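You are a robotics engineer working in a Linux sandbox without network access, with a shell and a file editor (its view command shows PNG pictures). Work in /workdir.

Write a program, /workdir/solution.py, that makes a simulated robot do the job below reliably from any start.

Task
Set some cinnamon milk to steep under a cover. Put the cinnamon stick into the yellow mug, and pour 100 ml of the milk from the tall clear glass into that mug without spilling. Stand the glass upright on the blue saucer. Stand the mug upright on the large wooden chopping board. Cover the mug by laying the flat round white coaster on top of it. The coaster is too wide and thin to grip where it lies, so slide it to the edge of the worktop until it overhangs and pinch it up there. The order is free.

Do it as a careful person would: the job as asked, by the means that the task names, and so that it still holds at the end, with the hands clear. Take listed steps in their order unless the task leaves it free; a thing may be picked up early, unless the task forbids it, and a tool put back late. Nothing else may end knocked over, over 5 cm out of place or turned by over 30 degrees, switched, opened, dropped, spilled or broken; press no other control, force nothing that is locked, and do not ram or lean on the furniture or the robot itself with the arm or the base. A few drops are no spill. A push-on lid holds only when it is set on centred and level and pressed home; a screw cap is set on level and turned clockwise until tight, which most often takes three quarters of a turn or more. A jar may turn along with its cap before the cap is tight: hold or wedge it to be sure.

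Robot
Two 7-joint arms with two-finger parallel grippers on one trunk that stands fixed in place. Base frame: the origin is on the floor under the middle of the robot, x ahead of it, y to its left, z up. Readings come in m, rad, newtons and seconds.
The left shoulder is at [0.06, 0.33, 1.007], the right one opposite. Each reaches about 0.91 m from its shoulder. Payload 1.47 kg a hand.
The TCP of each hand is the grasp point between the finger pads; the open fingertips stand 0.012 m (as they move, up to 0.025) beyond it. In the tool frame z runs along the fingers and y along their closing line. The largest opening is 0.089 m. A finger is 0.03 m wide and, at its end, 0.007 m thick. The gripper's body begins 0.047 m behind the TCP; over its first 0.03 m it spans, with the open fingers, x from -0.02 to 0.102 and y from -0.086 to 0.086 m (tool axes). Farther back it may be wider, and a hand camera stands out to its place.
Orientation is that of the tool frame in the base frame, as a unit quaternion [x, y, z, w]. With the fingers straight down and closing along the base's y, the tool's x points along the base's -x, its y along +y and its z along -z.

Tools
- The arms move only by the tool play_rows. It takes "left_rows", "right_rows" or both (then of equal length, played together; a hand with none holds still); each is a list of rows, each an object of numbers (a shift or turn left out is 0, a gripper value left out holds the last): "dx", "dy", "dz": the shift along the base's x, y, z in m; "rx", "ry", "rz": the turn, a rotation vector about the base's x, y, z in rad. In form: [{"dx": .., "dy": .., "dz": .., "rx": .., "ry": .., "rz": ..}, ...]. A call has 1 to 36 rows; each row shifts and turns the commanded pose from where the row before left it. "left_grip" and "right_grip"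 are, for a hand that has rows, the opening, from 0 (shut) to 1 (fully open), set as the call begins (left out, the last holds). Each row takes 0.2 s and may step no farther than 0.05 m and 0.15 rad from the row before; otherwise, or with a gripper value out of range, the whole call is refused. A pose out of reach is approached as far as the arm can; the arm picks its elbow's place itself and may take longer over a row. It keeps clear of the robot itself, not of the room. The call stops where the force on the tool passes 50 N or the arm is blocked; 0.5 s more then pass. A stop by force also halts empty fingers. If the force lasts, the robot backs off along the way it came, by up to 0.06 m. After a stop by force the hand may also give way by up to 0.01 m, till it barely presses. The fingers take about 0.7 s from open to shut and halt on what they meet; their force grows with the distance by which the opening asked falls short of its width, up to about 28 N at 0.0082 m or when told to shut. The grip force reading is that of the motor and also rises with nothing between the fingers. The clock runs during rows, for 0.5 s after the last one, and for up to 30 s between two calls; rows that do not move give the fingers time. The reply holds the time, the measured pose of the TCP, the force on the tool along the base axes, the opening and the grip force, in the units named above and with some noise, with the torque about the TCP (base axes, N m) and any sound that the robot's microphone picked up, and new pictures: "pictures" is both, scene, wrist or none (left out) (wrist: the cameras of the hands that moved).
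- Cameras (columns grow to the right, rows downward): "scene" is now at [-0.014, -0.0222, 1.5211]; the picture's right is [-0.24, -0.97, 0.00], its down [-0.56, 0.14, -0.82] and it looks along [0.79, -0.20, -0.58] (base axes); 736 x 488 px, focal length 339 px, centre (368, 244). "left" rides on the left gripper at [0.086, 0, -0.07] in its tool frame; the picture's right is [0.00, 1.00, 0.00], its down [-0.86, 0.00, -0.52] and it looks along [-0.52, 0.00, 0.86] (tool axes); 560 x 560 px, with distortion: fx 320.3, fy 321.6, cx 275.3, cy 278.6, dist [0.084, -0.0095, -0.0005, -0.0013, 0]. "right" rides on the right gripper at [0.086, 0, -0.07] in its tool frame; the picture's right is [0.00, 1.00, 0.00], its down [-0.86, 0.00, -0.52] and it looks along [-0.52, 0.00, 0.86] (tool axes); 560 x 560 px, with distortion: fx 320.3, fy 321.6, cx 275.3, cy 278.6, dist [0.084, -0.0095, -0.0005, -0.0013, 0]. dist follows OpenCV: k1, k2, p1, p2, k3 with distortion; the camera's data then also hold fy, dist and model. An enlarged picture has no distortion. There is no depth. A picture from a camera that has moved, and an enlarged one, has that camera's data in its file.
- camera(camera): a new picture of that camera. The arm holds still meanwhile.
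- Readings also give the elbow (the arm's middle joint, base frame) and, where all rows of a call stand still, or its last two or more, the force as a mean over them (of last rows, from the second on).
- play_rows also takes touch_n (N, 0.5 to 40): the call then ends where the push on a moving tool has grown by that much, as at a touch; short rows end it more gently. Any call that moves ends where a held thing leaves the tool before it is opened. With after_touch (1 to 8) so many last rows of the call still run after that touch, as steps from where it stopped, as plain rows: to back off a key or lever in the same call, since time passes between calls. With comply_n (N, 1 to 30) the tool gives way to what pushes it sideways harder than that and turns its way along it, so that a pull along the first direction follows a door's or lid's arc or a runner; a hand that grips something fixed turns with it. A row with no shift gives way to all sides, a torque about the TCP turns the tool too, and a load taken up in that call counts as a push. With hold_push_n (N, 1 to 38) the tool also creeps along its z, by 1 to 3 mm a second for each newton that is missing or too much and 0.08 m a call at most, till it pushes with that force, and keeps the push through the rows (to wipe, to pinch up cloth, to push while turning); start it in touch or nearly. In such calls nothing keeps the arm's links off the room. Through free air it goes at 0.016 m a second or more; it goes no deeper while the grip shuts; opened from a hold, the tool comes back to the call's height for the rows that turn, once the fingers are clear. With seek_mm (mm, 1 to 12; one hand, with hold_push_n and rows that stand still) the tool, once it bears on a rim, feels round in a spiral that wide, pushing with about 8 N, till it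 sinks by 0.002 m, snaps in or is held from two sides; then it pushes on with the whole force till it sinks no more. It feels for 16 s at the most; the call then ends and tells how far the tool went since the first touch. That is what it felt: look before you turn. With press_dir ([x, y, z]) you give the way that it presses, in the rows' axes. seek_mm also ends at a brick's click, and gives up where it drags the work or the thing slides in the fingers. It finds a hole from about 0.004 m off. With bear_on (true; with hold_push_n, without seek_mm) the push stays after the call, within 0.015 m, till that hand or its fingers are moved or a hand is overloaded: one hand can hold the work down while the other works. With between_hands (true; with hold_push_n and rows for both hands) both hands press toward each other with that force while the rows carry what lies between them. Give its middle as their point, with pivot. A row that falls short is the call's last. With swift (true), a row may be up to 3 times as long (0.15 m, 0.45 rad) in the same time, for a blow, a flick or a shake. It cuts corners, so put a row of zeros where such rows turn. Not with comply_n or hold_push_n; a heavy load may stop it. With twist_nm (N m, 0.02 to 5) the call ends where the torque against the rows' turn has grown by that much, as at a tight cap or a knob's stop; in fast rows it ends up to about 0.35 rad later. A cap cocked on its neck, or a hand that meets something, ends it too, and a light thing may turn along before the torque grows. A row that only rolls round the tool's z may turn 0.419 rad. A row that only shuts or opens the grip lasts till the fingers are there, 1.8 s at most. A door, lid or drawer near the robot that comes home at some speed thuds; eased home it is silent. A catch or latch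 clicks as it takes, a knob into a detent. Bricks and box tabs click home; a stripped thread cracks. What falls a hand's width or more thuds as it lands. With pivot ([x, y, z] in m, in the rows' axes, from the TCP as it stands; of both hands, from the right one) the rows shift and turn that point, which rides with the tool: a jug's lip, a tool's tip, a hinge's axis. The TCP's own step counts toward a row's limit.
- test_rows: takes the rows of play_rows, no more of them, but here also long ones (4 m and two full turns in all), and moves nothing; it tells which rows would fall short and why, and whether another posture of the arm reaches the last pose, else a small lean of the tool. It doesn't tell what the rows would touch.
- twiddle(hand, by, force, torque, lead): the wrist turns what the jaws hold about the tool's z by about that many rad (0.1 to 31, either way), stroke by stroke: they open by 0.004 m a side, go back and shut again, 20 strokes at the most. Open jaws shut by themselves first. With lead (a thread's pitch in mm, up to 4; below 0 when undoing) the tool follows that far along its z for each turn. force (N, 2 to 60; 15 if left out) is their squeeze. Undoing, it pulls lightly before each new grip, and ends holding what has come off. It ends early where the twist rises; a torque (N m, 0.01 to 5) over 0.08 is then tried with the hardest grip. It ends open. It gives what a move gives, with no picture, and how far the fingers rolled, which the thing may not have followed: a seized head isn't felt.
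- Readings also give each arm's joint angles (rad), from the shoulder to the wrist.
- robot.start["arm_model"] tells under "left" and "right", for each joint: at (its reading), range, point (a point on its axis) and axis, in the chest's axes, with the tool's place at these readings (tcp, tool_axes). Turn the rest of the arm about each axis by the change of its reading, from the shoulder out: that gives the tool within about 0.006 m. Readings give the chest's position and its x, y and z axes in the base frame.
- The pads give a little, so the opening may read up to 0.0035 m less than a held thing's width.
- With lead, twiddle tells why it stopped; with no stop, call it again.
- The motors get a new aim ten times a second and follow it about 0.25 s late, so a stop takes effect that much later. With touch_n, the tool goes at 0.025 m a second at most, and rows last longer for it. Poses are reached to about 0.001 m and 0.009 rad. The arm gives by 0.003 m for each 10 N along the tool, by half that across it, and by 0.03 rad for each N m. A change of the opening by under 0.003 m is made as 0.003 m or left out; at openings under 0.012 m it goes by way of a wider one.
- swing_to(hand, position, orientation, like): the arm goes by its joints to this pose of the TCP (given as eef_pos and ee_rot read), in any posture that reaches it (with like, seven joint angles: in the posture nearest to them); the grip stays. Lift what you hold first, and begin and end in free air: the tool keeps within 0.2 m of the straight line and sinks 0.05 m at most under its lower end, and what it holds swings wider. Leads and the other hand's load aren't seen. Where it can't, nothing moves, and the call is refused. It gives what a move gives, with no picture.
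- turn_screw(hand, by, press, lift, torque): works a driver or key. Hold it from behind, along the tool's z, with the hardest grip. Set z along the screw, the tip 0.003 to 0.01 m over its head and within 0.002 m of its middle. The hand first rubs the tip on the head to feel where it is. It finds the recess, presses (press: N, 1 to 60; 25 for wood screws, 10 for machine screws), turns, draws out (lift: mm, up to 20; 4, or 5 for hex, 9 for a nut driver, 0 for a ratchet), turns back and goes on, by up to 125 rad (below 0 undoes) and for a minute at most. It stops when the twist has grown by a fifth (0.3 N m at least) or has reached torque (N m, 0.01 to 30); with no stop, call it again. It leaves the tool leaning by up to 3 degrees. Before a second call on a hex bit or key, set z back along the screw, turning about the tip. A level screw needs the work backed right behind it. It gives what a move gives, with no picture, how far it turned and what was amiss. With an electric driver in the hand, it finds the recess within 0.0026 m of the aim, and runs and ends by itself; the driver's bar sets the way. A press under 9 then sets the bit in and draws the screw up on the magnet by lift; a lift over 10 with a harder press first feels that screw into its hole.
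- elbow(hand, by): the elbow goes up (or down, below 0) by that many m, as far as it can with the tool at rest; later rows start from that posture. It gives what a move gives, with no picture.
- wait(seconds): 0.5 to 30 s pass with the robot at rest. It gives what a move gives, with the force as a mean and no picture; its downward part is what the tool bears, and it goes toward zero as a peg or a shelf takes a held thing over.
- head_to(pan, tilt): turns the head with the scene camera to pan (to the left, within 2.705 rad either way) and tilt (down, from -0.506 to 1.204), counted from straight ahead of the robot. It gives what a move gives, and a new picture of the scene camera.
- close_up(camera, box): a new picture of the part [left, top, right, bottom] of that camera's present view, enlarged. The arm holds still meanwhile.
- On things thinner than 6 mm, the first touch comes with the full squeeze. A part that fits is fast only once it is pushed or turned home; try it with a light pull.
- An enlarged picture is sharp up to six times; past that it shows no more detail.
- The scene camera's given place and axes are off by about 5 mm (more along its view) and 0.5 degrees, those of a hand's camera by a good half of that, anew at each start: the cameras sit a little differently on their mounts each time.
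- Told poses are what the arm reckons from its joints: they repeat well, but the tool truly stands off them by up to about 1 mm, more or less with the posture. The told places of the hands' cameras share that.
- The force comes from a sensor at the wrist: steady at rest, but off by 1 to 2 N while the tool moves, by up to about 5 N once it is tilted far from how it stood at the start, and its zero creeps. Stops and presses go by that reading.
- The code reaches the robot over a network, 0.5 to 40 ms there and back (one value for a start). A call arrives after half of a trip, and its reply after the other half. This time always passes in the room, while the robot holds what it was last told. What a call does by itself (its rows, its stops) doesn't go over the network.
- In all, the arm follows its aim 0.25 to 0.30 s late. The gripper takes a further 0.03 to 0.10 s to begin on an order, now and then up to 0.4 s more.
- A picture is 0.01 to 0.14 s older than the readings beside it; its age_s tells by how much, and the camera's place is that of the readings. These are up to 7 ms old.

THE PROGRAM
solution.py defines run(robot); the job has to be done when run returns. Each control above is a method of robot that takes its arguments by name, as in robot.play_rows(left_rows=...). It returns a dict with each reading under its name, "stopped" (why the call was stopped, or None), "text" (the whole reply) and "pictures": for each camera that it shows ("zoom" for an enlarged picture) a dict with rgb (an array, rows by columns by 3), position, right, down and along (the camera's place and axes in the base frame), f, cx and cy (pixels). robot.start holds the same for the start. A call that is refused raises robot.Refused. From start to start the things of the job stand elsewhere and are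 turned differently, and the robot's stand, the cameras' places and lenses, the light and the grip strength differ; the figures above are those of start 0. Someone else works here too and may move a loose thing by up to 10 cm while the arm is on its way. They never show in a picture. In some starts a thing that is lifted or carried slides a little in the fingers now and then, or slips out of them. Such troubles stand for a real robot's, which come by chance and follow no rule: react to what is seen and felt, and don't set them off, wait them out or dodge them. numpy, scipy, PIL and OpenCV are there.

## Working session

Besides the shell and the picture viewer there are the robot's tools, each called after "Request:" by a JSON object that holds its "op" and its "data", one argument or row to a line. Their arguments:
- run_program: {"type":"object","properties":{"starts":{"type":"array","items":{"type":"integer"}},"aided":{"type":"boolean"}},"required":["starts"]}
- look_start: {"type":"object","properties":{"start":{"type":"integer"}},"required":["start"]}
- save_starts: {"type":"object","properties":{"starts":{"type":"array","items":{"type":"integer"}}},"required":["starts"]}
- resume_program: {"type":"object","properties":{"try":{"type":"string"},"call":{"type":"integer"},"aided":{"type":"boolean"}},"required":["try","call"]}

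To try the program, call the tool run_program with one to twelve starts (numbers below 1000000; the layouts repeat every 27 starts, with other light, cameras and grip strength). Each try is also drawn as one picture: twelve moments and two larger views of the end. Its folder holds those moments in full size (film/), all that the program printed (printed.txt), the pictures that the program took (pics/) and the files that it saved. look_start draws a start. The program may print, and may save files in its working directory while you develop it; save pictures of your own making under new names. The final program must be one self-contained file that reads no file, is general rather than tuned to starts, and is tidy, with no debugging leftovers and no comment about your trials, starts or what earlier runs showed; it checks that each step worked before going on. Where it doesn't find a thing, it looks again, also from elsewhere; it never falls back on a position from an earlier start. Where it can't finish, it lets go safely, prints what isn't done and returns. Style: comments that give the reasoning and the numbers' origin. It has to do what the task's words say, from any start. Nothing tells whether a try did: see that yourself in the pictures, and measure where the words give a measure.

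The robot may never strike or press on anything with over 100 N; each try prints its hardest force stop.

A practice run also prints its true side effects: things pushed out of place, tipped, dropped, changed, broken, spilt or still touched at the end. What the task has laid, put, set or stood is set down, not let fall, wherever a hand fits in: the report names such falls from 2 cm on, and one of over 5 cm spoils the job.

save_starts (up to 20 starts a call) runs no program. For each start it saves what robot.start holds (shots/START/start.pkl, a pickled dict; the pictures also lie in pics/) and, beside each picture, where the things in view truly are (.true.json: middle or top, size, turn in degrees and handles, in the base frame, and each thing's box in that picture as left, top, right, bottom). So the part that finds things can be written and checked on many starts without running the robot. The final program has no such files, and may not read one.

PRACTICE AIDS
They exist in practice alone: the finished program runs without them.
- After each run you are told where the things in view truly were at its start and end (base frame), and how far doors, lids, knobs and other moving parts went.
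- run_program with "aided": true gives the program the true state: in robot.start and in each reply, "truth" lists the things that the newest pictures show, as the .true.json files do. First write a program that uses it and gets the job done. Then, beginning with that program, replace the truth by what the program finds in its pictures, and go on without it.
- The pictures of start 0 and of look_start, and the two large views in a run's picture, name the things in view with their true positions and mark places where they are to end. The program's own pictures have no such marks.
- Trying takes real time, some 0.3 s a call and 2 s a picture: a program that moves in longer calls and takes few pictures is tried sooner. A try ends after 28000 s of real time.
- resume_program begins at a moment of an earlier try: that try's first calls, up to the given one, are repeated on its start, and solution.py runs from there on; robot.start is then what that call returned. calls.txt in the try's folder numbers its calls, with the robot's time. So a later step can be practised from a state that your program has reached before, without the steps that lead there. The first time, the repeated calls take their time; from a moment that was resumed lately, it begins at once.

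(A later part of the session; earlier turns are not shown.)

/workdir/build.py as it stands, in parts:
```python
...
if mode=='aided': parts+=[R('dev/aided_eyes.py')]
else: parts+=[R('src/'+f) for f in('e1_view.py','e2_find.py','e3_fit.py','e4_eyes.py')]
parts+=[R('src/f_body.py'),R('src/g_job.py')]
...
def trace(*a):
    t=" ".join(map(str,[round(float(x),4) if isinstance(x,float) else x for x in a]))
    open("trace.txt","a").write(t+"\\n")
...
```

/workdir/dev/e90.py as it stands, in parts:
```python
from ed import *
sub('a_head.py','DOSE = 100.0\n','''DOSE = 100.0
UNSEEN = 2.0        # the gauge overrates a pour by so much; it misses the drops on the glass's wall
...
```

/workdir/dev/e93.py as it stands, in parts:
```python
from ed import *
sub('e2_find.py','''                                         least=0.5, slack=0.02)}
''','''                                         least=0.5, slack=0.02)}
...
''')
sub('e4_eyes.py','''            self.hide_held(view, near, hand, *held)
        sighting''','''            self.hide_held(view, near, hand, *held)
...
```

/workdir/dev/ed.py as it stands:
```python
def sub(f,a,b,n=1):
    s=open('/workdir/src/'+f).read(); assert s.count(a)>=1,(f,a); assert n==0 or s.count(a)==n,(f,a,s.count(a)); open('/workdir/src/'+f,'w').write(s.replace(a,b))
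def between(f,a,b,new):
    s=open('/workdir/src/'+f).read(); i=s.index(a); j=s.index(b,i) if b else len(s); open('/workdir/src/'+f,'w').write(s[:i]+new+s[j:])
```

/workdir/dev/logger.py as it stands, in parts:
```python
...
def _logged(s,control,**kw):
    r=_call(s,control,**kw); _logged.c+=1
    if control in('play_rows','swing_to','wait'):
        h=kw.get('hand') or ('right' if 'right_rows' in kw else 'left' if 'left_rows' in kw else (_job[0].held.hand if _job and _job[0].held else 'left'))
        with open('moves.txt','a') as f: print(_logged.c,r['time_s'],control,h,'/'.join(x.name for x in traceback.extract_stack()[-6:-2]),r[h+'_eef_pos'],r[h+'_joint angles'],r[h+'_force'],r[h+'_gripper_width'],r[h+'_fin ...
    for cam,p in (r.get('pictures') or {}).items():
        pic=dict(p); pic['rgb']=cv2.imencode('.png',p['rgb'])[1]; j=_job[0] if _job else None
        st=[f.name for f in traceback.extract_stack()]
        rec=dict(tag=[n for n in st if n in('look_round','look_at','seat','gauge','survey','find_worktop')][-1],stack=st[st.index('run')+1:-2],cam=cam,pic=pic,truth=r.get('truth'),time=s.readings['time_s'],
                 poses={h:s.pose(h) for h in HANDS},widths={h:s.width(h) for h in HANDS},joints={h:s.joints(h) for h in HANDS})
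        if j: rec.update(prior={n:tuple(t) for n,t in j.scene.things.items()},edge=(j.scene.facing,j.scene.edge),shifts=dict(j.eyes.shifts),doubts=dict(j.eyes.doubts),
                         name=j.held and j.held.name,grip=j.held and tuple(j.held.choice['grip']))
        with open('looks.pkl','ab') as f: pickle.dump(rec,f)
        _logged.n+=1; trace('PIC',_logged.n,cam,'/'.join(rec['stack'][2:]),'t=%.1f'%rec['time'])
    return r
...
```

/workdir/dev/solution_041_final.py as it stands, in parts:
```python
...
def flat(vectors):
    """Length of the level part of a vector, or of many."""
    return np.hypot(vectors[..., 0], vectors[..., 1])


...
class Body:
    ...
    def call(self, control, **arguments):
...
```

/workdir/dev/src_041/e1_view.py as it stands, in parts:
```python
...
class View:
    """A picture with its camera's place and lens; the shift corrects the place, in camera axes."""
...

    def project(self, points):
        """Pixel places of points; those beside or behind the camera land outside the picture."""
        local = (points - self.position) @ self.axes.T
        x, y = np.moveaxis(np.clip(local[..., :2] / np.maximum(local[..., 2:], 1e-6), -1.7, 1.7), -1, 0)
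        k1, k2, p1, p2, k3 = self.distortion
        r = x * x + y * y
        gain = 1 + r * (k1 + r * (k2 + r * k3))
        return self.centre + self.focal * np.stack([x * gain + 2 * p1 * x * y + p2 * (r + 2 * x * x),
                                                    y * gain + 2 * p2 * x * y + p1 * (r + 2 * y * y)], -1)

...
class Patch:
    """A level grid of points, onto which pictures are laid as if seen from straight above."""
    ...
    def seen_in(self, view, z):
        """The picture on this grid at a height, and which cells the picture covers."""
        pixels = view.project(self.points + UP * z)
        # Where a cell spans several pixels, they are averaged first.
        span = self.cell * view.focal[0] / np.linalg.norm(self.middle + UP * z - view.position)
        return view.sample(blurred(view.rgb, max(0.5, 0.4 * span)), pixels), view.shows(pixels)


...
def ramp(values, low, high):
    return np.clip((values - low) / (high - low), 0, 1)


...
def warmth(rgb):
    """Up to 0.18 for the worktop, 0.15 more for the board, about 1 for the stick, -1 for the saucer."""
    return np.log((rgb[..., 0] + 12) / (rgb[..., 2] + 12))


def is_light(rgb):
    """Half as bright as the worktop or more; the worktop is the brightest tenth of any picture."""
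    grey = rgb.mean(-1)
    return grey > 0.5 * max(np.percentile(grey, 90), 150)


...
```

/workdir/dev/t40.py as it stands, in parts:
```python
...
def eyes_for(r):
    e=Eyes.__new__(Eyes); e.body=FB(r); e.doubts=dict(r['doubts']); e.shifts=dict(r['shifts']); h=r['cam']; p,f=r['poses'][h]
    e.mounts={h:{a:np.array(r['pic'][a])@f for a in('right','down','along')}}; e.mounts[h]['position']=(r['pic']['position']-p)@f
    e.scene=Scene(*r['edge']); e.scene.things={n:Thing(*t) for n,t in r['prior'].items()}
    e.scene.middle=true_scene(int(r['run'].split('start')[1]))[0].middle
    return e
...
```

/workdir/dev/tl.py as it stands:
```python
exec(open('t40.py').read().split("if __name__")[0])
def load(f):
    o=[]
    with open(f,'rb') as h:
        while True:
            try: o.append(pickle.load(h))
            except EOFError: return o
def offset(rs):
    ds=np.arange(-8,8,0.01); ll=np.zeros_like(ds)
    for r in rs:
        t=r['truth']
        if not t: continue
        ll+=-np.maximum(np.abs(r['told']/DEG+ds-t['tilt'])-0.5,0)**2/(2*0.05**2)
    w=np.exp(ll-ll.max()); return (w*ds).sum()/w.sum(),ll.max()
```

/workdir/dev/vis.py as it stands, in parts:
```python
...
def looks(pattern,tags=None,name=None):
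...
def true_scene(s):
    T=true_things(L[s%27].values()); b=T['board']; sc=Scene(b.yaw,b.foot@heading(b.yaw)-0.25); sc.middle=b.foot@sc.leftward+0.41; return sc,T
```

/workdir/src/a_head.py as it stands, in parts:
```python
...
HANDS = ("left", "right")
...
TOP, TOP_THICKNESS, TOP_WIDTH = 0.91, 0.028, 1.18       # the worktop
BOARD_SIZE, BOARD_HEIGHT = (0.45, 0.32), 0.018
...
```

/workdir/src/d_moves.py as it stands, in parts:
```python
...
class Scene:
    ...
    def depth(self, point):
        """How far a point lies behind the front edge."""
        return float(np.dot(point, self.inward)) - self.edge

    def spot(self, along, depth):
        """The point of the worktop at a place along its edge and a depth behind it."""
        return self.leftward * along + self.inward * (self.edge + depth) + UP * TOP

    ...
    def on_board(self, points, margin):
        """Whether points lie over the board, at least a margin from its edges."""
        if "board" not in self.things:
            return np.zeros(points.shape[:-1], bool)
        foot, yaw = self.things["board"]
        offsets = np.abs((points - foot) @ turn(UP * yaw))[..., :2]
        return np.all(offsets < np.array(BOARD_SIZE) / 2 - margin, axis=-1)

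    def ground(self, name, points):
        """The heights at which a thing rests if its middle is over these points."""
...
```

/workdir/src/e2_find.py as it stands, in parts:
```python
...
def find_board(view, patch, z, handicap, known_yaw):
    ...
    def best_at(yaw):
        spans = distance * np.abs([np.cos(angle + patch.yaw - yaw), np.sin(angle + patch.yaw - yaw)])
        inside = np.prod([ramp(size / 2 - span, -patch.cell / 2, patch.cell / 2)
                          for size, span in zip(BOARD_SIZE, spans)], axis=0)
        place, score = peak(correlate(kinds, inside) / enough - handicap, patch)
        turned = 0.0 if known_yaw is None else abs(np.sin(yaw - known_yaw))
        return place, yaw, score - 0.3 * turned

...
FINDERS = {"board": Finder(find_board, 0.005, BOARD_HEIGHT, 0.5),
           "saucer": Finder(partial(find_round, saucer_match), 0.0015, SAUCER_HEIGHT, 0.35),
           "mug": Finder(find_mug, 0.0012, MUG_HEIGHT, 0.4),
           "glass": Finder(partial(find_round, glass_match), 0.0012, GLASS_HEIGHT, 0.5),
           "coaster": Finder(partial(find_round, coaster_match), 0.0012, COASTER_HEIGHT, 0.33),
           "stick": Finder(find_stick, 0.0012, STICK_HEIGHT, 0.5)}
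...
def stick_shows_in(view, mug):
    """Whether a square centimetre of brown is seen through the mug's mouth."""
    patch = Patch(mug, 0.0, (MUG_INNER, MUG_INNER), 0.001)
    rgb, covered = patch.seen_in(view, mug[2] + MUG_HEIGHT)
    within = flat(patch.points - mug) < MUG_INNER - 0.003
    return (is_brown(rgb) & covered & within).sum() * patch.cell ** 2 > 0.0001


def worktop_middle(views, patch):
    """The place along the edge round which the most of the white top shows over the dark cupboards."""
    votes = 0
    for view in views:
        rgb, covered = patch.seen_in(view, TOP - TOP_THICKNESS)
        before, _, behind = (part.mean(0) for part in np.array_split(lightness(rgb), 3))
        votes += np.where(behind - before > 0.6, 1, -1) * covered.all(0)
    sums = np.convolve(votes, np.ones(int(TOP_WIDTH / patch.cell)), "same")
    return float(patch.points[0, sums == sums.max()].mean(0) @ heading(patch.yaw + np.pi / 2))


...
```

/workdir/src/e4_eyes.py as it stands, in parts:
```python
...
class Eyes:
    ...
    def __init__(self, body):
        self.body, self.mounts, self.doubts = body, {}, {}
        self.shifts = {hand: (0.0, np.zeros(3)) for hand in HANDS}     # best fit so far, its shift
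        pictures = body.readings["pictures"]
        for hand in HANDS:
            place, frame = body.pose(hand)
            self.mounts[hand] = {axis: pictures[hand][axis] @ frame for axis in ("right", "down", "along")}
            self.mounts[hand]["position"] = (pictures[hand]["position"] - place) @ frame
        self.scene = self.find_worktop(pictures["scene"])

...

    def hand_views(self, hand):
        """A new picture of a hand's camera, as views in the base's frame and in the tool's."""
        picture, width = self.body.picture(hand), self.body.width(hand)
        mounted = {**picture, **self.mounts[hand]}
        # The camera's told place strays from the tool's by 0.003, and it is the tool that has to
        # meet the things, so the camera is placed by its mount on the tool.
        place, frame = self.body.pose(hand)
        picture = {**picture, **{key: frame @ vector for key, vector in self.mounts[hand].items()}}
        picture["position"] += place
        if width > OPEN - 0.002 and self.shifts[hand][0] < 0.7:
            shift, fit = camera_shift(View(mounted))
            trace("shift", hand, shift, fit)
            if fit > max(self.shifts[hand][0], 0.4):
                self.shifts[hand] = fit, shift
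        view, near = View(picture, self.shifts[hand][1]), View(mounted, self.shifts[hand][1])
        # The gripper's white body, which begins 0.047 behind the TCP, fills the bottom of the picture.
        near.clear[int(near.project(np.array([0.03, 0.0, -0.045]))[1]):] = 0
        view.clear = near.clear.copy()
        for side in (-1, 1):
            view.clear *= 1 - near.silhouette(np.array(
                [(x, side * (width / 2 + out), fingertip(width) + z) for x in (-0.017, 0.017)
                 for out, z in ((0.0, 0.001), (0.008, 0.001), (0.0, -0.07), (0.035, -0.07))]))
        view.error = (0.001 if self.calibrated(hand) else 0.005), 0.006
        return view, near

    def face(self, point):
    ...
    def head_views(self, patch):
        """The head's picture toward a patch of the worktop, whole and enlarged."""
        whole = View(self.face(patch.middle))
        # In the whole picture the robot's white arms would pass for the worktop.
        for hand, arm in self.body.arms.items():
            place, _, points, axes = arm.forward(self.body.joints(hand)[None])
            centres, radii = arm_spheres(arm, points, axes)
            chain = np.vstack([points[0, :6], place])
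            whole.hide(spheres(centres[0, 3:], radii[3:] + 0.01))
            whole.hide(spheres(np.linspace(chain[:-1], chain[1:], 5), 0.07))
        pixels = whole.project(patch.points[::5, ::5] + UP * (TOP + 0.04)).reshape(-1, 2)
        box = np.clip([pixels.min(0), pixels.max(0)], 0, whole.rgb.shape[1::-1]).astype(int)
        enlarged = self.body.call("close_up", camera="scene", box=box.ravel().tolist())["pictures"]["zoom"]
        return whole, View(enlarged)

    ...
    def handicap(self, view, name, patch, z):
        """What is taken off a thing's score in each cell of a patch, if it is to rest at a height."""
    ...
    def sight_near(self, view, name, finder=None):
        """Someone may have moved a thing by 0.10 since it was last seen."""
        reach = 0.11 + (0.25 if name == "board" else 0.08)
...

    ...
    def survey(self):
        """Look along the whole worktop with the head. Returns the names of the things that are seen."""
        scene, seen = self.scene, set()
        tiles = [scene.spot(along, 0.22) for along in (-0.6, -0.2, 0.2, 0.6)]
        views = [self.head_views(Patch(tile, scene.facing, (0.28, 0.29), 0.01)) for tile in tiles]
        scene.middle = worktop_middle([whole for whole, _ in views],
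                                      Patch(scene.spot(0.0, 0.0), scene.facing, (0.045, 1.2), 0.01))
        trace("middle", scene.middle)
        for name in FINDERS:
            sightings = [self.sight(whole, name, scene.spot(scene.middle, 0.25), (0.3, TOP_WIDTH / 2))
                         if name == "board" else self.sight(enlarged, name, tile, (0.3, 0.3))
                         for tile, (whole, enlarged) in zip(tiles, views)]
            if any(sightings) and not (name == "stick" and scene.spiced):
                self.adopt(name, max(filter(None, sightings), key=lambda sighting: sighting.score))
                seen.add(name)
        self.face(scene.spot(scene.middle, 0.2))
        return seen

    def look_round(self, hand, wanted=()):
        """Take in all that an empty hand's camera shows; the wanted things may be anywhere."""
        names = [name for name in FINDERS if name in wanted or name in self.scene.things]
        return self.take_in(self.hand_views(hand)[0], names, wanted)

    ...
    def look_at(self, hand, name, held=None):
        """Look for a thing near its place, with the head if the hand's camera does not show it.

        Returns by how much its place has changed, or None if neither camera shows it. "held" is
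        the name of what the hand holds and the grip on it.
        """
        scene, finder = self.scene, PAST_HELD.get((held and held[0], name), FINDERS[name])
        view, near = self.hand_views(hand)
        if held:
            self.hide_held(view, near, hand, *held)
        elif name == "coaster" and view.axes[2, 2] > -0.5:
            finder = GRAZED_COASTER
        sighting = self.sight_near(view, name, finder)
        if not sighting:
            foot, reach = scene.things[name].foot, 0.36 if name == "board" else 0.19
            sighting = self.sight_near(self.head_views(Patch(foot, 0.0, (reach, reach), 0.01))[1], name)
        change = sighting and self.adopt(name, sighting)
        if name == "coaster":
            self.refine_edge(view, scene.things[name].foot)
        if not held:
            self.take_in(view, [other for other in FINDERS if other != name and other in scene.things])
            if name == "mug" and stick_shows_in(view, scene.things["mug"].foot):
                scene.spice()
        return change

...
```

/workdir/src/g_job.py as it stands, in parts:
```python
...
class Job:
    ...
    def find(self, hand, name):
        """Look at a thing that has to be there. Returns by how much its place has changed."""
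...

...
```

```bash
cd /workdir/dev; rm -rf src_046; cp -r ../src src_046; cat > e94.py <<'E'
from ed import *
sub('e1_view.py','''    def project(self, points):''','''    def balance(self, gains):
        """Take a colour cast out. Glare is white under any cast, so it is left as it is."""
        self.rgb *= gains + (1 - gains) * ramp(self.rgb.min(-1, keepdims=True), 215, 255)

    def project(self, points):''')
sub('e2_find.py','''def worktop_middle(''','''def colour_gains(view, patch):
    """How much of the worktop shows, and the gains for red, green and blue that give it its usual tint."""
    rgb, covered = patch.seen_in(view, TOP)
    light = rgb[covered & is_light(rgb)]
    if len(light) * patch.cell ** 2 < 0.05:
        return 0, np.ones(3)
    # What else is light on it is warmer, so the less warm cells are its own.
    low, high = np.percentile(warmth(light), (15, 35))
    gains = TOP_TINT / light[(warmth(light) >= low) & (warmth(light) <= high)].mean(0)
    return len(light), gains / gains.max()


def worktop_middle(''')
sub('a_head.py','''BOARD_SIZE,''','''TOP_TINT = np.array([1.0, 0.965, 0.92])                 # its colour, as the mean over many cameras
BOARD_SIZE,''')
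sub('e4_eyes.py','''        pictures = body.readings["pictures"]
''','''        self.gains = {camera: (0, np.ones(3)) for camera in (*HANDS, "scene")}     # likewise
        pictures = body.readings["pictures"]
''')
sub('e4_eyes.py','''    def hand_views(self, hand):''','''    def balance(self, camera, view, *others):
        """Take a camera's colour cast out of its views, going by the one that showed most worktop."""
        patch = Patch(self.scene.spot(0.0, 0.2), self.scene.facing, (0.18, 1.0), 0.02)
        self.gains[camera] = max(self.gains[camera], colour_gains(view, patch), key=lambda pair: pair[0])
        for each in (view, *others):
            each.balance(self.gains[camera][1])

    def hand_views(self, hand):''')
sub('e4_eyes.py','''else 0.005), 0.006
''','''else 0.005), 0.006
        self.balance(hand, view, near)
''')
sub('e4_eyes.py','''        enlarged = self.body.call("close_up", camera="scene", box=box.ravel().tolist())["pictures"]["zoom"]
        return whole, View(enlarged)''','''        reply = self.body.call("close_up", camera="scene", box=box.ravel().tolist())
        enlarged = View(reply["pictures"]["zoom"])
        self.balance("scene", whole, enlarged)
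        return whole, enlarged''')
E
PYTHONPATH=. python e94.py
sed -i "s/e=Eyes.__new__(Eyes);/e=Eyes.__new__(Eyes); e.gains=dict(r.get('gains') or {c:(0,np.ones(3)) for c in('left','right','scene')});/" t40.py
sed -i "s/doubts=dict(j.eyes.doubts),/doubts=dict(j.eyes.doubts),gains=dict(j.eyes.gains),/" logger.py
cat > t94.py <<'E'
# per-picture cast estimates
exec(open('tl.py').read())
out={}
for pat in sys.argv[2:]:
  for r in looks(pat):
    if r['cam']=='zoom' or 'edge' not in r: continue
    e=eyes_for(r); cam=r['cam']
    if cam in HANDS: e.shifts={h:(1.0,s[1]) for h,s in e.shifts.items()}; e.hand_views(cam)
    else:
        v=View(r['pic']); e.balance(cam,v)
    n,g=e.gains[cam]
    out.setdefault((r['run'],cam),[]).append((int(r['id'].split(':')[1]),n,*g))
pickle.dump(out,open(sys.argv[1],'wb'))
E
export OMP_NUM_THREADS=1; time (python t94.py /tmp/g1.pkl '03[6-9]*' '040*' &  python t94.py /tmp/g2.pkl '04[23456]*'; wait); cat > t95.py <<'E'
import pickle,numpy as np
np.set_printoptions(precision=3,suppress=True,linewidth=170)
o={**pickle.load(open('/tmp/g1.pkl','rb')),**pickle.load(open('/tmp/g2.pkl','rb'))}
rows=[];G={}
for k,v in o.items():
    v=np.array(v); v=v[v[:,1]>0]
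    if not len(v): print('none',k); continue
    w=np.log(v[:,4]/v[:,2]); r=np.log(v[:,3]/v[:,2]); b=np.argmax(v[:,1]); run=[i for i in range(len(v)) if v[i,1]>=v[:i+1,1].max()]
    rows.append((k[1]=='scene',w[0],w[b],np.median(w),np.ptp(w[run]),r[b],v[0,1],v[b,1],w.std())); G[k]=(v[b,1],v[b,2:])
    if np.abs(w[run]-np.median(w)).max()>0.06: print(k,w[run],v[run,1],v[run,0],np.median(w).round(3))
a=np.array(rows); pickle.dump(G,open('gains.pkl','wb'))
for s in (0,1): print(np.percentile(a[a[:,0]==s,1:],[0,2,10,50,90,98,100],axis=0))
E
python t95.py
```

```text
Traceback (most recent call last):
  File "/workdir/dev/t94.py", line 7, in <module>
    e=eyes_for(r); cam=r['cam']
  File "<string>", line 10, in eyes_for
KeyError: 'scene'
Traceback (most recent call last):
  File "/workdir/dev/t94.py", line 7, in <module>
    e=eyes_for(r); cam=r['cam']
  File "<string>", line 10, in eyes_for
KeyError: 'scene'

real	0m0.475s
user	0m0.751s
sys	0m0.077s
Traceback (most recent call last):
  File "/workdir/dev/t95.py", line 3, in <module>
    o={**pickle.load(open('/tmp/g1.pkl','rb')),**pickle.load(open('/tmp/g2.pkl','rb'))}
                     ~~~~^^^^^^^^^^^^^^^^^^^^
FileNotFoundError: [Errno 2] No such file or directory: '/tmp/g1.pkl'
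```

```bash
cd /workdir/dev; sed -i "s/h=r\['cam'\]; p,f=r\['poses'\]\[h\]/h=r['cam']; p,f=r['poses'][h if h in HANDS else 'left']/" t40.py; export OMP_NUM_THREADS=1; time (python t94.py /tmp/g1.pkl '03[6-9]*' '040*' &  python t94.py /tmp/g2.pkl '04[23456]*'; wait); python t95.py
```

```text
('036_start114', 'left') [0.016 0.022 0.122 0.022 0.021] [448. 593. 599. 674. 687.] [ 10.  13.  19.  57. 111.] 0.022
('036_start117', 'scene') [0.11  0.053 0.035] [ 877. 1252. 1252.] [ 1.  3. 67.] 0.041
('036_start117', 'left') [ 0.061  0.159  0.076 -0.011 -0.011 -0.064] [517. 595. 613. 720. 720. 891.] [10. 30. 32. 37. 38. 39.] 0.047
('036_start119', 'left') [ 0.037  0.194  0.042 -0.012 -0.036 -0.008  0.027  0.025] [527. 538. 777. 780. 833. 834. 842. 855.] [10. 24. 25. 36. 42. 49. 52. 53.] 0.029
('036_start121', 'left') [ 0.035  0.034 -0.064  0.033  0.024] [529. 556. 783. 849. 888.] [10. 21. 30. 35. 38.] 0.024
('036_start122', 'scene') [0.095 0.038 0.039] [1019. 1400. 1410.] [ 1.  3. 25.] 0.019
('036_start122', 'left') [-0.05  -0.083  0.018 -0.075 -0.052 -0.053] [528. 666. 712. 712. 833. 857.] [10. 13. 15. 36. 50. 51.] -0.054
('036_start124', 'scene') [ 0.022 -0.034] [ 885. 1250.] [1. 3.] -0.044
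('036_start125', 'right') [-0.064 -0.031  0.006] [475. 625. 751.] [11. 44. 45.] 0.022
('037_start125', 'right') [-0.064  0.029  0.018  0.006  0.007] [474. 557. 620. 755. 757.] [11. 13. 36. 37. 51.] 0.025
('037_start132', 'scene') [ 0.035 -0.014 -0.03  -0.049] [ 869. 1179. 1190. 1195.] [ 1.  3.  5. 39.] -0.028
('037_start133', 'left') [ 0.014  0.003 -0.052 -0.067 -0.052] [527. 578. 765. 782. 797.] [10. 20. 29. 30. 34.] -0.002
('037_start137', 'left') [ 0.04   0.178  0.015 -0.046  0.034  0.021  0.022] [457. 526. 690. 780. 887. 933. 934.] [10. 47. 49. 55. 61. 64. 65.] 0.023
('037_start137', 'right') [-0.019  0.058  0.055] [576. 675. 780.] [11. 48. 68.] 0.061
('037_start138', 'left') [ 0.001  0.018 -0.057 -0.064 -0.068 -0.067 -0.003 -0.001 -0.012 -0.    -0.038 -0.052 -0.072] [ 458.  682.  734.  737.  747.  763.  815.  841.  849.  850.  869. 1124. 1176.] [ 10.  13.  20.  30.  31.  35.  36.  37.  38.  39.  40.  94. 280.] 0.001
('037_start140', 'left') [0.092 0.18  0.093 0.083 0.067 0.067] [544. 550. 723. 731. 786. 787.] [10. 13. 14. 35. 38. 39.] 0.083
('038_start137', 'left') [ 0.039 -0.037 -0.038 -0.041  0.038  0.042  0.042  0.023] [457. 793. 795. 800. 864. 879. 881. 924.] [10. 30. 31. 35. 36. 37. 38. 39.] 0.024
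('038_start137', 'right') [-0.018  0.053] [580. 783.] [11. 43.] 0.062
('038_start138', 'left') [-0.     0.018 -0.058 -0.059 -0.061 -0.068 -0.004 -0.001 -0.01  -0.004] [458. 681. 709. 760. 764. 793. 817. 822. 837. 895.] [10. 13. 20. 67. 68. 72. 73. 74. 75. 76.] -0.001
('038_start142', 'left') [-0.006  0.017 -0.06  -0.065 -0.034  0.021  0.007  0.005] [525. 767. 803. 803. 817. 832. 894. 894.] [10. 13. 30. 31. 35. 36. 39. 40.] 0.007
('038_start143', 'scene') [0.076 0.017 0.004] [ 851. 1213. 1219.] [ 1.  3. 48.] 0.009
('038_start144', 'scene') [ 0.047 -0.019 -0.035] [ 960. 1347. 1566.] [ 1.  3. 31.] -0.032
('038_start146', 'left') [ 0.062  0.074  0.072 -0.004  0.062  0.061  0.061  0.061] [526. 688. 772. 811. 819. 820. 827. 830.] [10. 15. 36. 37. 60. 61. 62. 63.] 0.061
('038_start148', 'left') [ 0.075  0.023 -0.06  -0.065  0.016  0.02   0.01 ] [512. 533. 755. 761. 828. 840. 843.] [10. 20. 29. 34. 35. 38. 39.] 0.018
('038_start149', 'left') [ 0.065 -0.07  -0.049 -0.066 -0.026] [457. 643. 661. 665. 808.] [10. 13. 17. 18. 19.] 0.041
('039_start143', 'scene') [0.076 0.017 0.003] [ 851. 1213. 1220.] [ 1.  3. 48.] 0.009
('039_start148', 'left') [ 0.076  0.024 -0.058 -0.053  0.015  0.01  -0.062] [516. 534. 765. 779. 805. 856. 869.] [10. 20. 29. 34. 35. 38. 39.] 0.013
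('039_start155', 'right') [-0.083 -0.083 -0.076] [594. 619. 986.] [11. 20. 22.] -0.022
('039_start157', 'left') [-0.046 -0.058 -0.066 -0.071] [444. 763. 774. 828.] [10. 17. 18. 19.] -0.003
('039_start158', 'right') [-0.083 -0.016] [567. 762.] [11. 44.] -0.014
('039_start159', 'scene') [0.122 0.041 0.02 ] [ 930. 1269. 1279.] [ 1.  3. 48.] 0.02
('039_start160', 'left') [ 0.038  0.169 -0.019 -0.05  -0.06  -0.042] [464. 582. 628. 785. 790. 822.] [10. 28. 29. 46. 47. 51.] -0.02
('039_start160', 'right') [-0.083 -0.014] [573. 723.] [11. 80.] 0.008
('040_start109', 'right') [-0.096] [574.] [11.] 0.004
('040_start121', 'right') [-0.063] [590.] [11.] 0.007
('040_start124', 'left') [-0.006 -0.019  0.005 -0.067] [446. 614. 709. 791.] [10. 13. 15. 21.] -0.002
('040_start128', 'right') [-0.018] [578.] [11.] 0.072
('040_start136', 'right') [0.009] [578.] [11.] 0.073
('040_start142', 'right') [0.027] [569.] [11.] 0.116
('040_start148', 'right') [0.088] [571.] [11.] 0.159
('040_start157', 'right') [-0.042] [578.] [11.] 0.055
('040_start160', 'right') [-0.083] [579.] [11.] 0.038
('042_start162', 'left') [ 0.055 -0.034] [759. 803.] [10. 42.] -0.022
('042_start164', 'left') [-0.002 -0.071 -0.071 -0.07  -0.005 -0.009 -0.008] [444. 744. 744. 749. 788. 788. 795.] [10. 30. 31. 35. 36. 39. 40.] -0.01
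('042_start165', 'scene') [ 0.07   0.005 -0.004 -0.011] [ 903. 1287. 1318. 1321.] [ 1.  3.  5. 53.] -0.006
('042_start166', 'scene') [ 0.084  0.011 -0.026] [ 921. 1290. 1471.] [ 1.  3. 34.] -0.001
('042_start169', 'scene') [ 0.06   0.003 -0.016 -0.019 -0.022] [ 809. 1218. 1220. 1220. 1226.] [ 1.  3.  5. 23. 67.] -0.013
('042_start170', 'scene') [0.114 0.05  0.034] [ 792. 1217. 1241.] [ 1.  3. 48.] 0.037
('042_start171', 'left') [-0.005  0.002  0.02  -0.033 -0.028 -0.061] [515. 647. 714. 778. 778. 823.] [10. 13. 15. 22. 33. 37.] 0.001
('043_start173', 'right') [-0.005] [590.] [11.] 0.062
('043_start175', 'left') [-0.03  -0.017 -0.021  0.044 -0.026 -0.067  0.017  0.018 -0.013] [523. 628. 647. 714. 735. 795. 805. 815. 823.] [10. 25. 26. 28. 35. 45. 54. 57. 58.] 0.023
('043_start179', 'left') [ 0.077  0.058  0.062 -0.004  0.036  0.062] [545. 551. 711. 711. 807. 811.] [10. 41. 55. 56. 58. 59.] 0.062
('043_start182', 'scene') [ 0.02  -0.043 -0.064] [ 787. 1185. 1241.] [ 1.  3. 48.] -0.046
('044_start184', 'left') [ 0.043  0.031  0.039 -0.042 -0.042 -0.046  0.047  0.046  0.028  0.028] [448. 628. 684. 716. 716. 840. 848. 848. 918. 919.] [10. 13. 15. 20. 21. 22. 40. 41. 42. 43.] 0.025
('044_start185', 'right') [-0.006 -0.033] [577. 761.] [11. 41.] 0.03
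('044_start187', 'scene') [ 0.043 -0.008 -0.018 -0.032] [ 896. 1271. 1294. 1541.] [ 1.  3.  5. 95.] -0.017
('044_start192', 'left') [ 0.028  0.025  0.037 -0.051 -0.06  -0.036 -0.062 -0.067 -0.07 ] [549. 628. 704. 704. 844. 845. 845. 854. 858.] [10. 13. 15. 20. 22. 66. 67. 68. 90.] 0.012
('045_start196', 'scene') [-0.045 -0.096 -0.105 -0.124] [ 812. 1197. 1232. 1372.] [ 1.  3.  5. 34.] -0.107
('045_start200', 'left') [ 0.078  0.098  0.122 -0.034 -0.017  0.044  0.013 -0.001] [448. 654. 685. 773. 811. 827. 832. 902.] [10. 13. 15. 25. 32. 38. 39. 41.] 0.042
('045_start201', 'left') [0.161 0.142 0.146 0.018 0.043] [529. 536. 725. 784. 982.] [10. 14. 15. 27. 43.] 0.142
('045_start202', 'left') [ 0.023 -0.063  0.029 -0.05  -0.028 -0.033  0.001 -0.017] [522. 663. 711. 834. 834. 866. 879. 882.] [10. 13. 15. 32. 37. 38. 41. 42.] 0.003
('045_start204', 'scene') [0.126 0.075 0.062] [1052. 1428. 1429.] [ 1.  3. 70.] 0.062
('045_start205', 'left') [ 0.042  0.034  0.047 -0.025 -0.03  -0.03  -0.031] [536. 607. 705. 738. 794. 801. 809.] [10. 13. 15. 27. 72. 73. 87.] 0.03
('045_start206', 'right') [ 0.001 -0.078  0.039] [461. 624. 754.] [11. 29. 63.] 0.045
('046_start208', 'right') [ 0.065 -0.054] [583. 760.] [11. 54.] -0.009
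('046_start209', 'left') [ 0.035  0.046  0.068 -0.013 -0.034  0.053  0.039  0.05   0.038 -0.003] [ 525.  629.  703.  803.  806.  829.  841.  842.  857. 1184.] [10. 13. 15. 33. 34. 39. 40. 41. 42. 66.] 0.039
('046_start209', 'right') [ 0.004  0.08  -0.031] [576. 613. 968.] [11. 24. 26.] 0.057
('046_start211', 'left') [ 0.066  0.062  0.072 -0.034 -0.063 -0.034 -0.039 -0.039  0.069  0.052  0.053] [536. 625. 690. 712. 724. 875. 875. 877. 878. 916. 916.] [ 10.  13.  15.  20.  21.  22.  36.  37. 101. 104. 105.] 0.047
('046_start213', 'scene') [0.072 0.023 0.005] [ 927. 1292. 1292.] [ 1.  3. 51.] 0.009
('046_start213', 'left') [-0.083  0.062 -0.065 -0.003 -0.083] [459. 692. 708. 820. 843.] [10. 15. 32. 38. 41.] -0.057
('046_start214', 'left') [-0.046 -0.04   0.014 -0.037 -0.067] [521. 630. 705. 782. 784.] [10. 13. 15. 36. 37.] 0.005
('046_start217', 'scene') [ 0.074 -0.043] [ 875. 1213.] [1. 3.] -0.05
('046_start217', 'left') [0.054 0.039 0.142 0.035 0.031] [469. 486. 571. 699. 705.] [ 10.  24.  45.  46. 104.] 0.06
[[  -0.103   -0.113   -0.112    0.      -0.063  402.     504.       0.002]
 [  -0.09    -0.097   -0.085    0.      -0.039  439.46   542.34     0.007]
 [  -0.071   -0.076   -0.06     0.      -0.035  452.8    574.9      0.017]
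 [  -0.005   -0.012    0.007    0.02    -0.007  543.     761.       0.046]
 [   0.068    0.059    0.065    0.091    0.031  608.1    916.       0.08 ]
 [   0.1      0.088    0.107    0.148    0.05   759.     988.64     0.097]
 [   0.221    0.165    0.207    0.23     0.13   770.    1184.       0.121]]
[[  -0.135   -0.162   -0.162    0.      -0.086  645.    1112.       0.003]
 [  -0.089   -0.123   -0.121    0.004   -0.073  725.76  1143.98     0.003]
 [  -0.051   -0.083   -0.082    0.009   -0.038  783.4   1206.       0.004]
 [   0.016   -0.022   -0.017    0.033   -0.009  904.    1304.       0.013]
 [   0.079    0.045    0.042    0.079    0.027 1023.2   1502.8      0.024]
 [   0.119    0.068    0.069    0.099    0.042 1099.26  1543.24     0.03 ]
 [   0.138    0.109    0.106    0.116    0.056 1120.    1566.       0.034]]
real	3m54.901s
user	6m37.717s
sys	0m27.535s
```

```bash
cd /workdir/dev; cat > e95.py <<'E'
from ed import *
between('e2_find.py','def colour_gains','def worktop_middle(','''def colour_gains(view, patch, bare):
    """How much bare worktop shows, and the gains for red, green and blue that give it its usual tint."""
    rgb, covered = patch.seen_in(view, TOP)
    light = rgb[bare & covered & is_light(rgb) & (rgb.max(-1) < 250)]
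    if len(light) * patch.cell ** 2 < 0.1:
        return 0, np.ones(3)
    # What else is light on it is warmer, so the less warm cells are its own.
    low, high = np.percentile(warmth(light), (20, 50))
    gains = TOP_TINT / light[(warmth(light) >= low) & (warmth(light) <= high)].mean(0)
    return len(light), gains / gains.max()


''')
between('e4_eyes.py','        patch = Patch(self.scene.spot(0.0, 0.2)','        for each in','''        scene = self.scene
        patch = Patch(scene.spot(scene.middle, 0.2), scene.facing, (0.18, TOP_WIDTH / 2), 0.02)
        found = colour_gains(view, patch, ~scene.on_board(patch.points, -0.02))
        self.gains[camera] = max(self.gains[camera], found, key=lambda pair: pair[0])
''')
E
PYTHONPATH=. python e95.py; export OMP_NUM_THREADS=1; time (python t94.py /tmp/g1.pkl '03[6-9]*' '040*' &  python t94.py /tmp/g2.pkl '04[23456]*'; wait); python t95.py
```

```text
('036_start116', 'scene') [ 0.112 -0.028 -0.04 ] [ 452.  820. 1089.] [1. 3. 5.] -0.046
('036_start117', 'scene') [0.192 0.065 0.048] [ 432.  800. 1100.] [1. 3. 5.] 0.044
('036_start121', 'scene') [ 0.075 -0.048] [ 484. 1093.] [3. 5.] -0.045
('036_start122', 'scene') [0.124 0.038] [381. 487.] [1. 3.] 0.031
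none ('036_start122', 'left')
('036_start123', 'scene') [0.183 0.031 0.014] [ 453.  825. 1093.] [1. 3. 5.] 0.007
('036_start124', 'scene') [ 0.156 -0.024 -0.04 ] [ 396.  784. 1099.] [1. 3. 5.] -0.04
('036_start128', 'scene') [ 0.149 -0.01  -0.025] [ 431.  804. 1096.] [1. 3. 5.] -0.028
none ('036_start130', 'scene')
('037_start132', 'scene') [ 0.128 -0.004 -0.02 ] [ 496.  846. 1088.] [1. 3. 5.] -0.026
('037_start136', 'scene') [ 0.07  -0.05  -0.075] [ 449.  762. 1099.] [1. 3. 5.] -0.082
('037_start137', 'scene') [0.124 0.066 0.058] [ 576.  968. 1102.] [1. 3. 5.] 0.049
('037_start138', 'scene') [ 0.108 -0.001 -0.008 -0.009] [ 491.  891. 1114. 1117.] [1. 3. 5. 7.] -0.019
('038_start137', 'scene') [0.123 0.063 0.058] [ 578.  970. 1102.] [1. 3. 5.] 0.053
('038_start138', 'scene') [ 0.105  0.    -0.008 -0.009] [ 495.  890. 1112. 1116.] [1. 3. 5. 7.] -0.018
('038_start142', 'scene') [0.153 0.032 0.022] [ 490.  854. 1094.] [1. 3. 5.] 0.018
none ('038_start143', 'left')
none ('038_start144', 'scene')
('038_start146', 'scene') [ 0.034 -0.043 -0.054] [ 531.  935. 1119.] [1. 3. 5.] -0.056
none ('038_start148', 'scene')
('038_start150', 'scene') [ 0.077 -0.05  -0.056] [ 463.  848. 1096.] [1. 3. 5.] -0.059
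none ('038_start150', 'right')
none ('039_start143', 'left')
none ('039_start148', 'scene')
('039_start151', 'scene') [ 0.205 -0.007 -0.03 ] [ 362.  734. 1084.] [1. 3. 5.] -0.033
('039_start153', 'scene') [ 0.052  0.007 -0.012] [286. 497. 782.] [1. 3. 5.] -0.011
('039_start154', 'scene') [0.174 0.034 0.024 0.022] [ 421.  800. 1093. 1094.] [1. 3. 5. 7.] 0.015
('039_start157', 'scene') [0.159 0.022 0.01 ] [ 493.  881. 1099.] [1. 3. 5.] 0.005
('039_start160', 'scene') [ 0.102 -0.014 -0.026] [ 453.  828. 1118.] [1. 3. 5.] -0.028
none ('039_start160', 'right')
('040_start109', 'scene') [ 0.19  -0.017 -0.028] [ 424.  813. 1088.] [1. 3. 5.] -0.027
('040_start121', 'scene') [ 0.069 -0.047] [ 490. 1093.] [3. 5.] -0.04
('040_start124', 'scene') [ 0.156 -0.024 -0.04 ] [ 396.  785. 1099.] [1. 3. 5.] -0.031
('040_start128', 'scene') [ 0.149 -0.01  -0.025] [ 430.  805. 1097.] [1. 3. 5.] -0.021
('040_start136', 'scene') [ 0.07  -0.05  -0.075] [ 445.  753. 1098.] [1. 3. 5.] -0.075
none ('040_start136', 'right')
('040_start142', 'scene') [0.152 0.033 0.022] [ 491.  853. 1094.] [1. 3. 5.] 0.022
none ('040_start148', 'scene')
('040_start153', 'scene') [ 0.053  0.007 -0.012] [287. 500. 786.] [1. 3. 5.] -0.009
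('040_start157', 'scene') [0.158 0.021 0.01  0.01 ] [ 493.  880. 1098. 1099.] [1. 3. 5. 7.] 0.01
('040_start160', 'scene') [ 0.103 -0.011 -0.026] [ 453.  827. 1119.] [1. 3. 5.] -0.024
none ('040_start160', 'right')
none ('042_start161', 'left')
none ('042_start162', 'left')
none ('042_start162', 'right')
('042_start163', 'scene') [ 0.098 -0.004 -0.011] [ 556.  944. 1092.] [1. 3. 5.] -0.016
('042_start164', 'scene') [ 0.039 -0.03  -0.038] [ 558.  955. 1119.] [1. 3. 5.] -0.041
('042_start165', 'scene') [0.131 0.013 0.004 0.006] [ 441.  818. 1100. 1101.] [1. 3. 5. 7.] 0.001
none ('042_start165', 'right')
('042_start169', 'scene') [ 0.181  0.002 -0.012 -0.008] [404. 558. 721. 807.] [1. 3. 5. 7.] -0.011
none ('042_start171', 'right')
none ('043_start174', 'left')
('043_start178', 'scene') [ 0.05  -0.071 -0.078] [ 454.  848. 1105.] [1. 3. 5.] -0.078
none ('043_start178', 'right')
('043_start182', 'scene') [ 0.131 -0.031 -0.041] [ 432.  779. 1095.] [1. 3. 5.] -0.042
('044_start184', 'scene') [0.181 0.06  0.053 0.053] [ 466.  843. 1098. 1102.] [1. 3. 5. 7.] 0.048
('044_start186', 'scene') [ 0.033 -0.055 -0.058] [ 570.  960. 1094.] [1. 3. 5.] -0.059
('044_start187', 'scene') [ 0.097  0.001 -0.011] [ 485.  856. 1112.] [1. 3. 5.] -0.016
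none ('044_start187', 'right')
('044_start190', 'scene') [0.167 0.05  0.041] [ 539.  924. 1092.] [1. 3. 5.] 0.039
('044_start191', 'scene') [ 0.031 -0.072 -0.081] [ 508.  861. 1085.] [1. 3. 5.] -0.086
('044_start193', 'scene') [0.131 0.055 0.05  0.052] [ 539.  897. 1085. 1100.] [1. 3. 5. 7.] 0.049
('045_start196', 'scene') [ 0.055 -0.083 -0.098] [ 434.  792. 1111.] [1. 3. 5.] -0.104
('045_start197', 'scene') [0.096 0.036 0.026 0.025] [ 499.  873. 1097. 1098.] [1. 3. 5. 7.] 0.015
none ('045_start197', 'right')
none ('045_start200', 'left')
none ('045_start202', 'scene')
('045_start204', 'scene') [0.195 0.071 0.069] [477. 590. 610.] [1. 3. 9.] 0.065
('045_start206', 'scene') [-0.014 -0.048] [571. 672.] [1. 3.] -0.108
none ('046_start210', 'right')
('046_start211', 'scene') [0.136 0.083 0.083] [ 616. 1100. 1101.] [3. 5. 7.] 0.071
('046_start213', 'scene') [0.136 0.031 0.021] [ 510.  886. 1098.] [1. 3. 5.] 0.015
none ('046_start213', 'left')
('046_start214', 'scene') [ 0.155 -0.03  -0.037 -0.026] [409. 485. 809. 992.] [1. 3. 5. 7.] -0.033
('046_start218', 'scene') [ 0.154  0.006 -0.001] [ 400.  825. 1102.] [1. 3. 5.] -0.004
[[ -0.113  -0.117  -0.113   0.     -0.073 255.    262.      0.   ]
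 [ -0.099  -0.105  -0.104   0.     -0.043 265.8   296.6     0.   ]
 [ -0.059  -0.064  -0.062   0.     -0.03  317.    394.      0.   ]
 [  0.011   0.006   0.006   0.004   0.005 445.    567.      0.004]
 [  0.072   0.067   0.065   0.016   0.036 572.    693.      0.007]
 [  0.102   0.102   0.102   0.022   0.058 648.6   742.4     0.012]
 [  0.224   0.21    0.209   0.029   0.139 708.    769.      0.025]]
[[  -0.127   -0.127   -0.139    0.      -0.068  259.     259.       0.   ]
 [  -0.083   -0.095   -0.104    0.      -0.057  263.78   263.78     0.   ]
 [  -0.046   -0.064   -0.075    0.      -0.031  288.     355.7      0.003]
 [   0.053    0.006    0.001    0.016   -0.001  464.5   1087.5      0.015]
 [   0.156    0.064    0.062    0.153    0.035  897.1   1104.7      0.052]
 [   0.191    0.123    0.12     0.196    0.062 1001.5   1119.       0.073]
 [   0.205    0.15     0.153    0.235    0.073 1031.    1120.       0.087]]
real	4m30.670s
user	7m24.995s
sys	0m33.046s
```

```bash
cd /workdir/dev; cat > e96.py <<'E'
from ed import *
between('e4_eyes.py','    def balance(','    def hand_views','''    def balance(self, camera, views):
        """Take a camera's colour cast out of its views, going by the one that showed most worktop yet."""
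        scene = self.scene
        patch = Patch(scene.spot(scene.middle, 0.2), scene.facing, (0.18, TOP_WIDTH / 2), 0.02)
        found = [colour_gains(view, patch, ~scene.on_board(patch.points, -0.02)) for view in views]
        self.gains[camera] = max(self.gains[camera], *found, key=lambda pair: pair[0])
        for view in views:
            view.balance(self.gains[camera][1])

''')
sub('e4_eyes.py','''        self.balance(hand, view, near)
''','''        self.balance(hand, [view])
        near.rgb = view.rgb
''')
sub('e4_eyes.py','''        reply = self.body.call("close_up", camera="scene", box=box.ravel().tolist())
        enlarged = View(reply["pictures"]["zoom"])
        self.balance("scene", whole, enlarged)
        return whole, enlarged''','''        enlarged = self.body.call("close_up", camera="scene", box=box.ravel().tolist())["pictures"]["zoom"]
        return whole, View(enlarged)''')
sub('e4_eyes.py','''        trace("middle", scene.middle)
''','''        trace("middle", scene.middle)
        self.balance("scene", [view for pair in views for view in pair])
        trace("gains", self.gains["scene"])
''')
sub('e4_eyes.py','''            sighting = self.sight_near(self.head_views(Patch(foot, 0.0, (reach, reach), 0.01))[1], name)
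''','''            _, enlarged = self.head_views(Patch(foot, 0.0, (reach, reach), 0.01))
            self.balance("scene", [enlarged])
            sighting = self.sight_near(enlarged, name)
''')
E
PYTHONPATH=. python e96.py; cat > t96.py <<'E'
# finder scores with and without the white balance, on cameras with strong casts
exec(open('tl.py').read())
G=pickle.load(open('gains.pkl','rb')); part=int(sys.argv[1])
cast=lambda g:(np.log(g[2]/g[0]),np.log(g[1]/g[0]))
keys=[k for k,(n,g) in G.items() if k[1] in HANDS and not k[0].startswith('040') and (abs(cast(g)[0])>0.075 or abs(cast(g)[1])>0.045)]
out=[]
for run in sorted({k[0] for k in keys})[part::2]:
  for r in looks(run,('look_round','look_at')):
    k=(run,r['cam'])
    if k not in keys or r.get('name'): continue
    for on in (0,1):
        e=eyes_for(r); e.gains[r['cam']]=(9999,G[k][1] if on else np.ones(3)); view,near=e.hand_views(r['cam']); sc=e.scene
        sc.things={'board':true_scene(int(run.split('start')[1]))[1]['board']}
        aim=view.position+view.axes[2]*(TOP-view.position[2])/min(view.axes[2,2],-0.2)
        for name,f in FINDERS.items():
            patch=Patch(aim+sc.inward*(0.24-sc.depth(aim)),sc.facing,(0.45,0.6) if name=='board' else (0.3,0.35),f.cell)
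            p,y,s=max((f.find(view,patch,z,e.handicap(view,name,patch,z)*(1 if name!='board' else (e.handicap(view,name,patch,z)>=1)),None) for z in np.unique(sc.ground(name,patch.points))),key=lambda x:x[2])
            T=r['T'].get(name) or sc.things.get(name)
            out.append((r['id'],cast(G[k][1]),on,name,s,flat(p-T.foot) if T else 9))
        if 'mug' in r['T']: out.append((r['id'],cast(G[k][1]),on,'in mug',float(stick_shows_in(view,r['T']['mug'].foot)),float('stick' not in r['T'] or flat(r['T']['stick'].foot-r['T']['mug'].foot)<0.04)))
pickle.dump(out,open('/tmp/w%d.pkl'%part,'wb')); print(len(keys),len(out))
E
export OMP_NUM_THREADS=1; time (python t96.py 0 & python t96.py 1; wait)
```

```text
Still running in the background as job /tmp/bash_jobs.1000/06b5b72509c6 (pid 14871).
```

```bash
cd /workdir; ls; cat /tmp/bash_jobs.1000/06b5b72509c6/rc; tail -5 /tmp/bash_jobs.1000/06b5b72509c6/stdout; tail -5 /tmp/bash_jobs.1000/06b5b72509c6/stderr; ls -la /tmp/w0.pkl /tmp/w1.pkl; cat dev/t96.py; wc -l src/*
```

```text
build.py
dev
pics
runs
shots
solution.py
src
start0
v
30 2730
-rw-r--r-- 1 agent agent 215043 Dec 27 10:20 /tmp/w1.pkl
# finder scores with and without the white balance, on cameras with strong casts
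exec(open('tl.py').read())
G=pickle.load(open('gains.pkl','rb')); part=int(sys.argv[1])
cast=lambda g:(np.log(g[2]/g[0]),np.log(g[1]/g[0]))
keys=[k for k,(n,g) in G.items() if k[1] in HANDS and not k[0].startswith('040') and (abs(cast(g)[0])>0.075 or abs(cast(g)[1])>0.045)]
out=[]
for run in sorted({k[0] for k in keys})[part::2]:
  for r in looks(run,('look_round','look_at')):
    k=(run,r['cam'])
    if k not in keys or r.get('name'): continue
    for on in (0,1):
        e=eyes_for(r); e.gains[r['cam']]=(9999,G[k][1] if on else np.ones(3)); view,near=e.hand_views(r['cam']); sc=e.scene
        sc.things={'board':true_scene(int(run.split('start')[1]))[1]['board']}
        aim=view.position+view.axes[2]*(TOP-view.position[2])/min(view.axes[2,2],-0.2)
        for name,f in FINDERS.items():
            patch=Patch(aim+sc.inward*(0.24-sc.depth(aim)),sc.facing,(0.45,0.6) if name=='board' else (0.3,0.35),f.cell)
            p,y,s=max((f.find(view,patch,z,e.handicap(view,name,patch,z)*(1 if name!='board' else (e.handicap(view,name,patch,z)>=1)),None) for z in np.unique(sc.ground(name,patch.points))),key=lambda x:x[2])
            T=r['T'].get(name) or sc.things.get(name)
            out.append((r['id'],cast(G[k][1]),on,name,s,flat(p-T.foot) if T else 9))
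        if 'mug' in r['T']: out.append((r['id'],cast(G[k][1]),on,'in mug',float(stick_shows_in(view,r['T']['mug'].foot)),float('stick' not in r['T'] or flat(r['T']['stick'].foot-r['T']['mug'].foot)<0.04)))
pickle.dump(out,open('/tmp/w%d.pkl'%part,'wb')); print(len(keys),len(out))
    50 src/a_head.py
   114 src/b_geometry.py
   232 src/c_plan.py
   535 src/d_moves.py
   121 src/e1_view.py
   253 src/e2_find.py
   179 src/e3_fit.py
   275 src/e4_eyes.py
   104 src/f_body.py
   586 src/g_job.py
  2449 totalcat: /tmp/bash_jobs.1000/06b5b72509c6/rc: No such file or directory
ls: cannot access '/tmp/w0.pkl': No such file or directory
```

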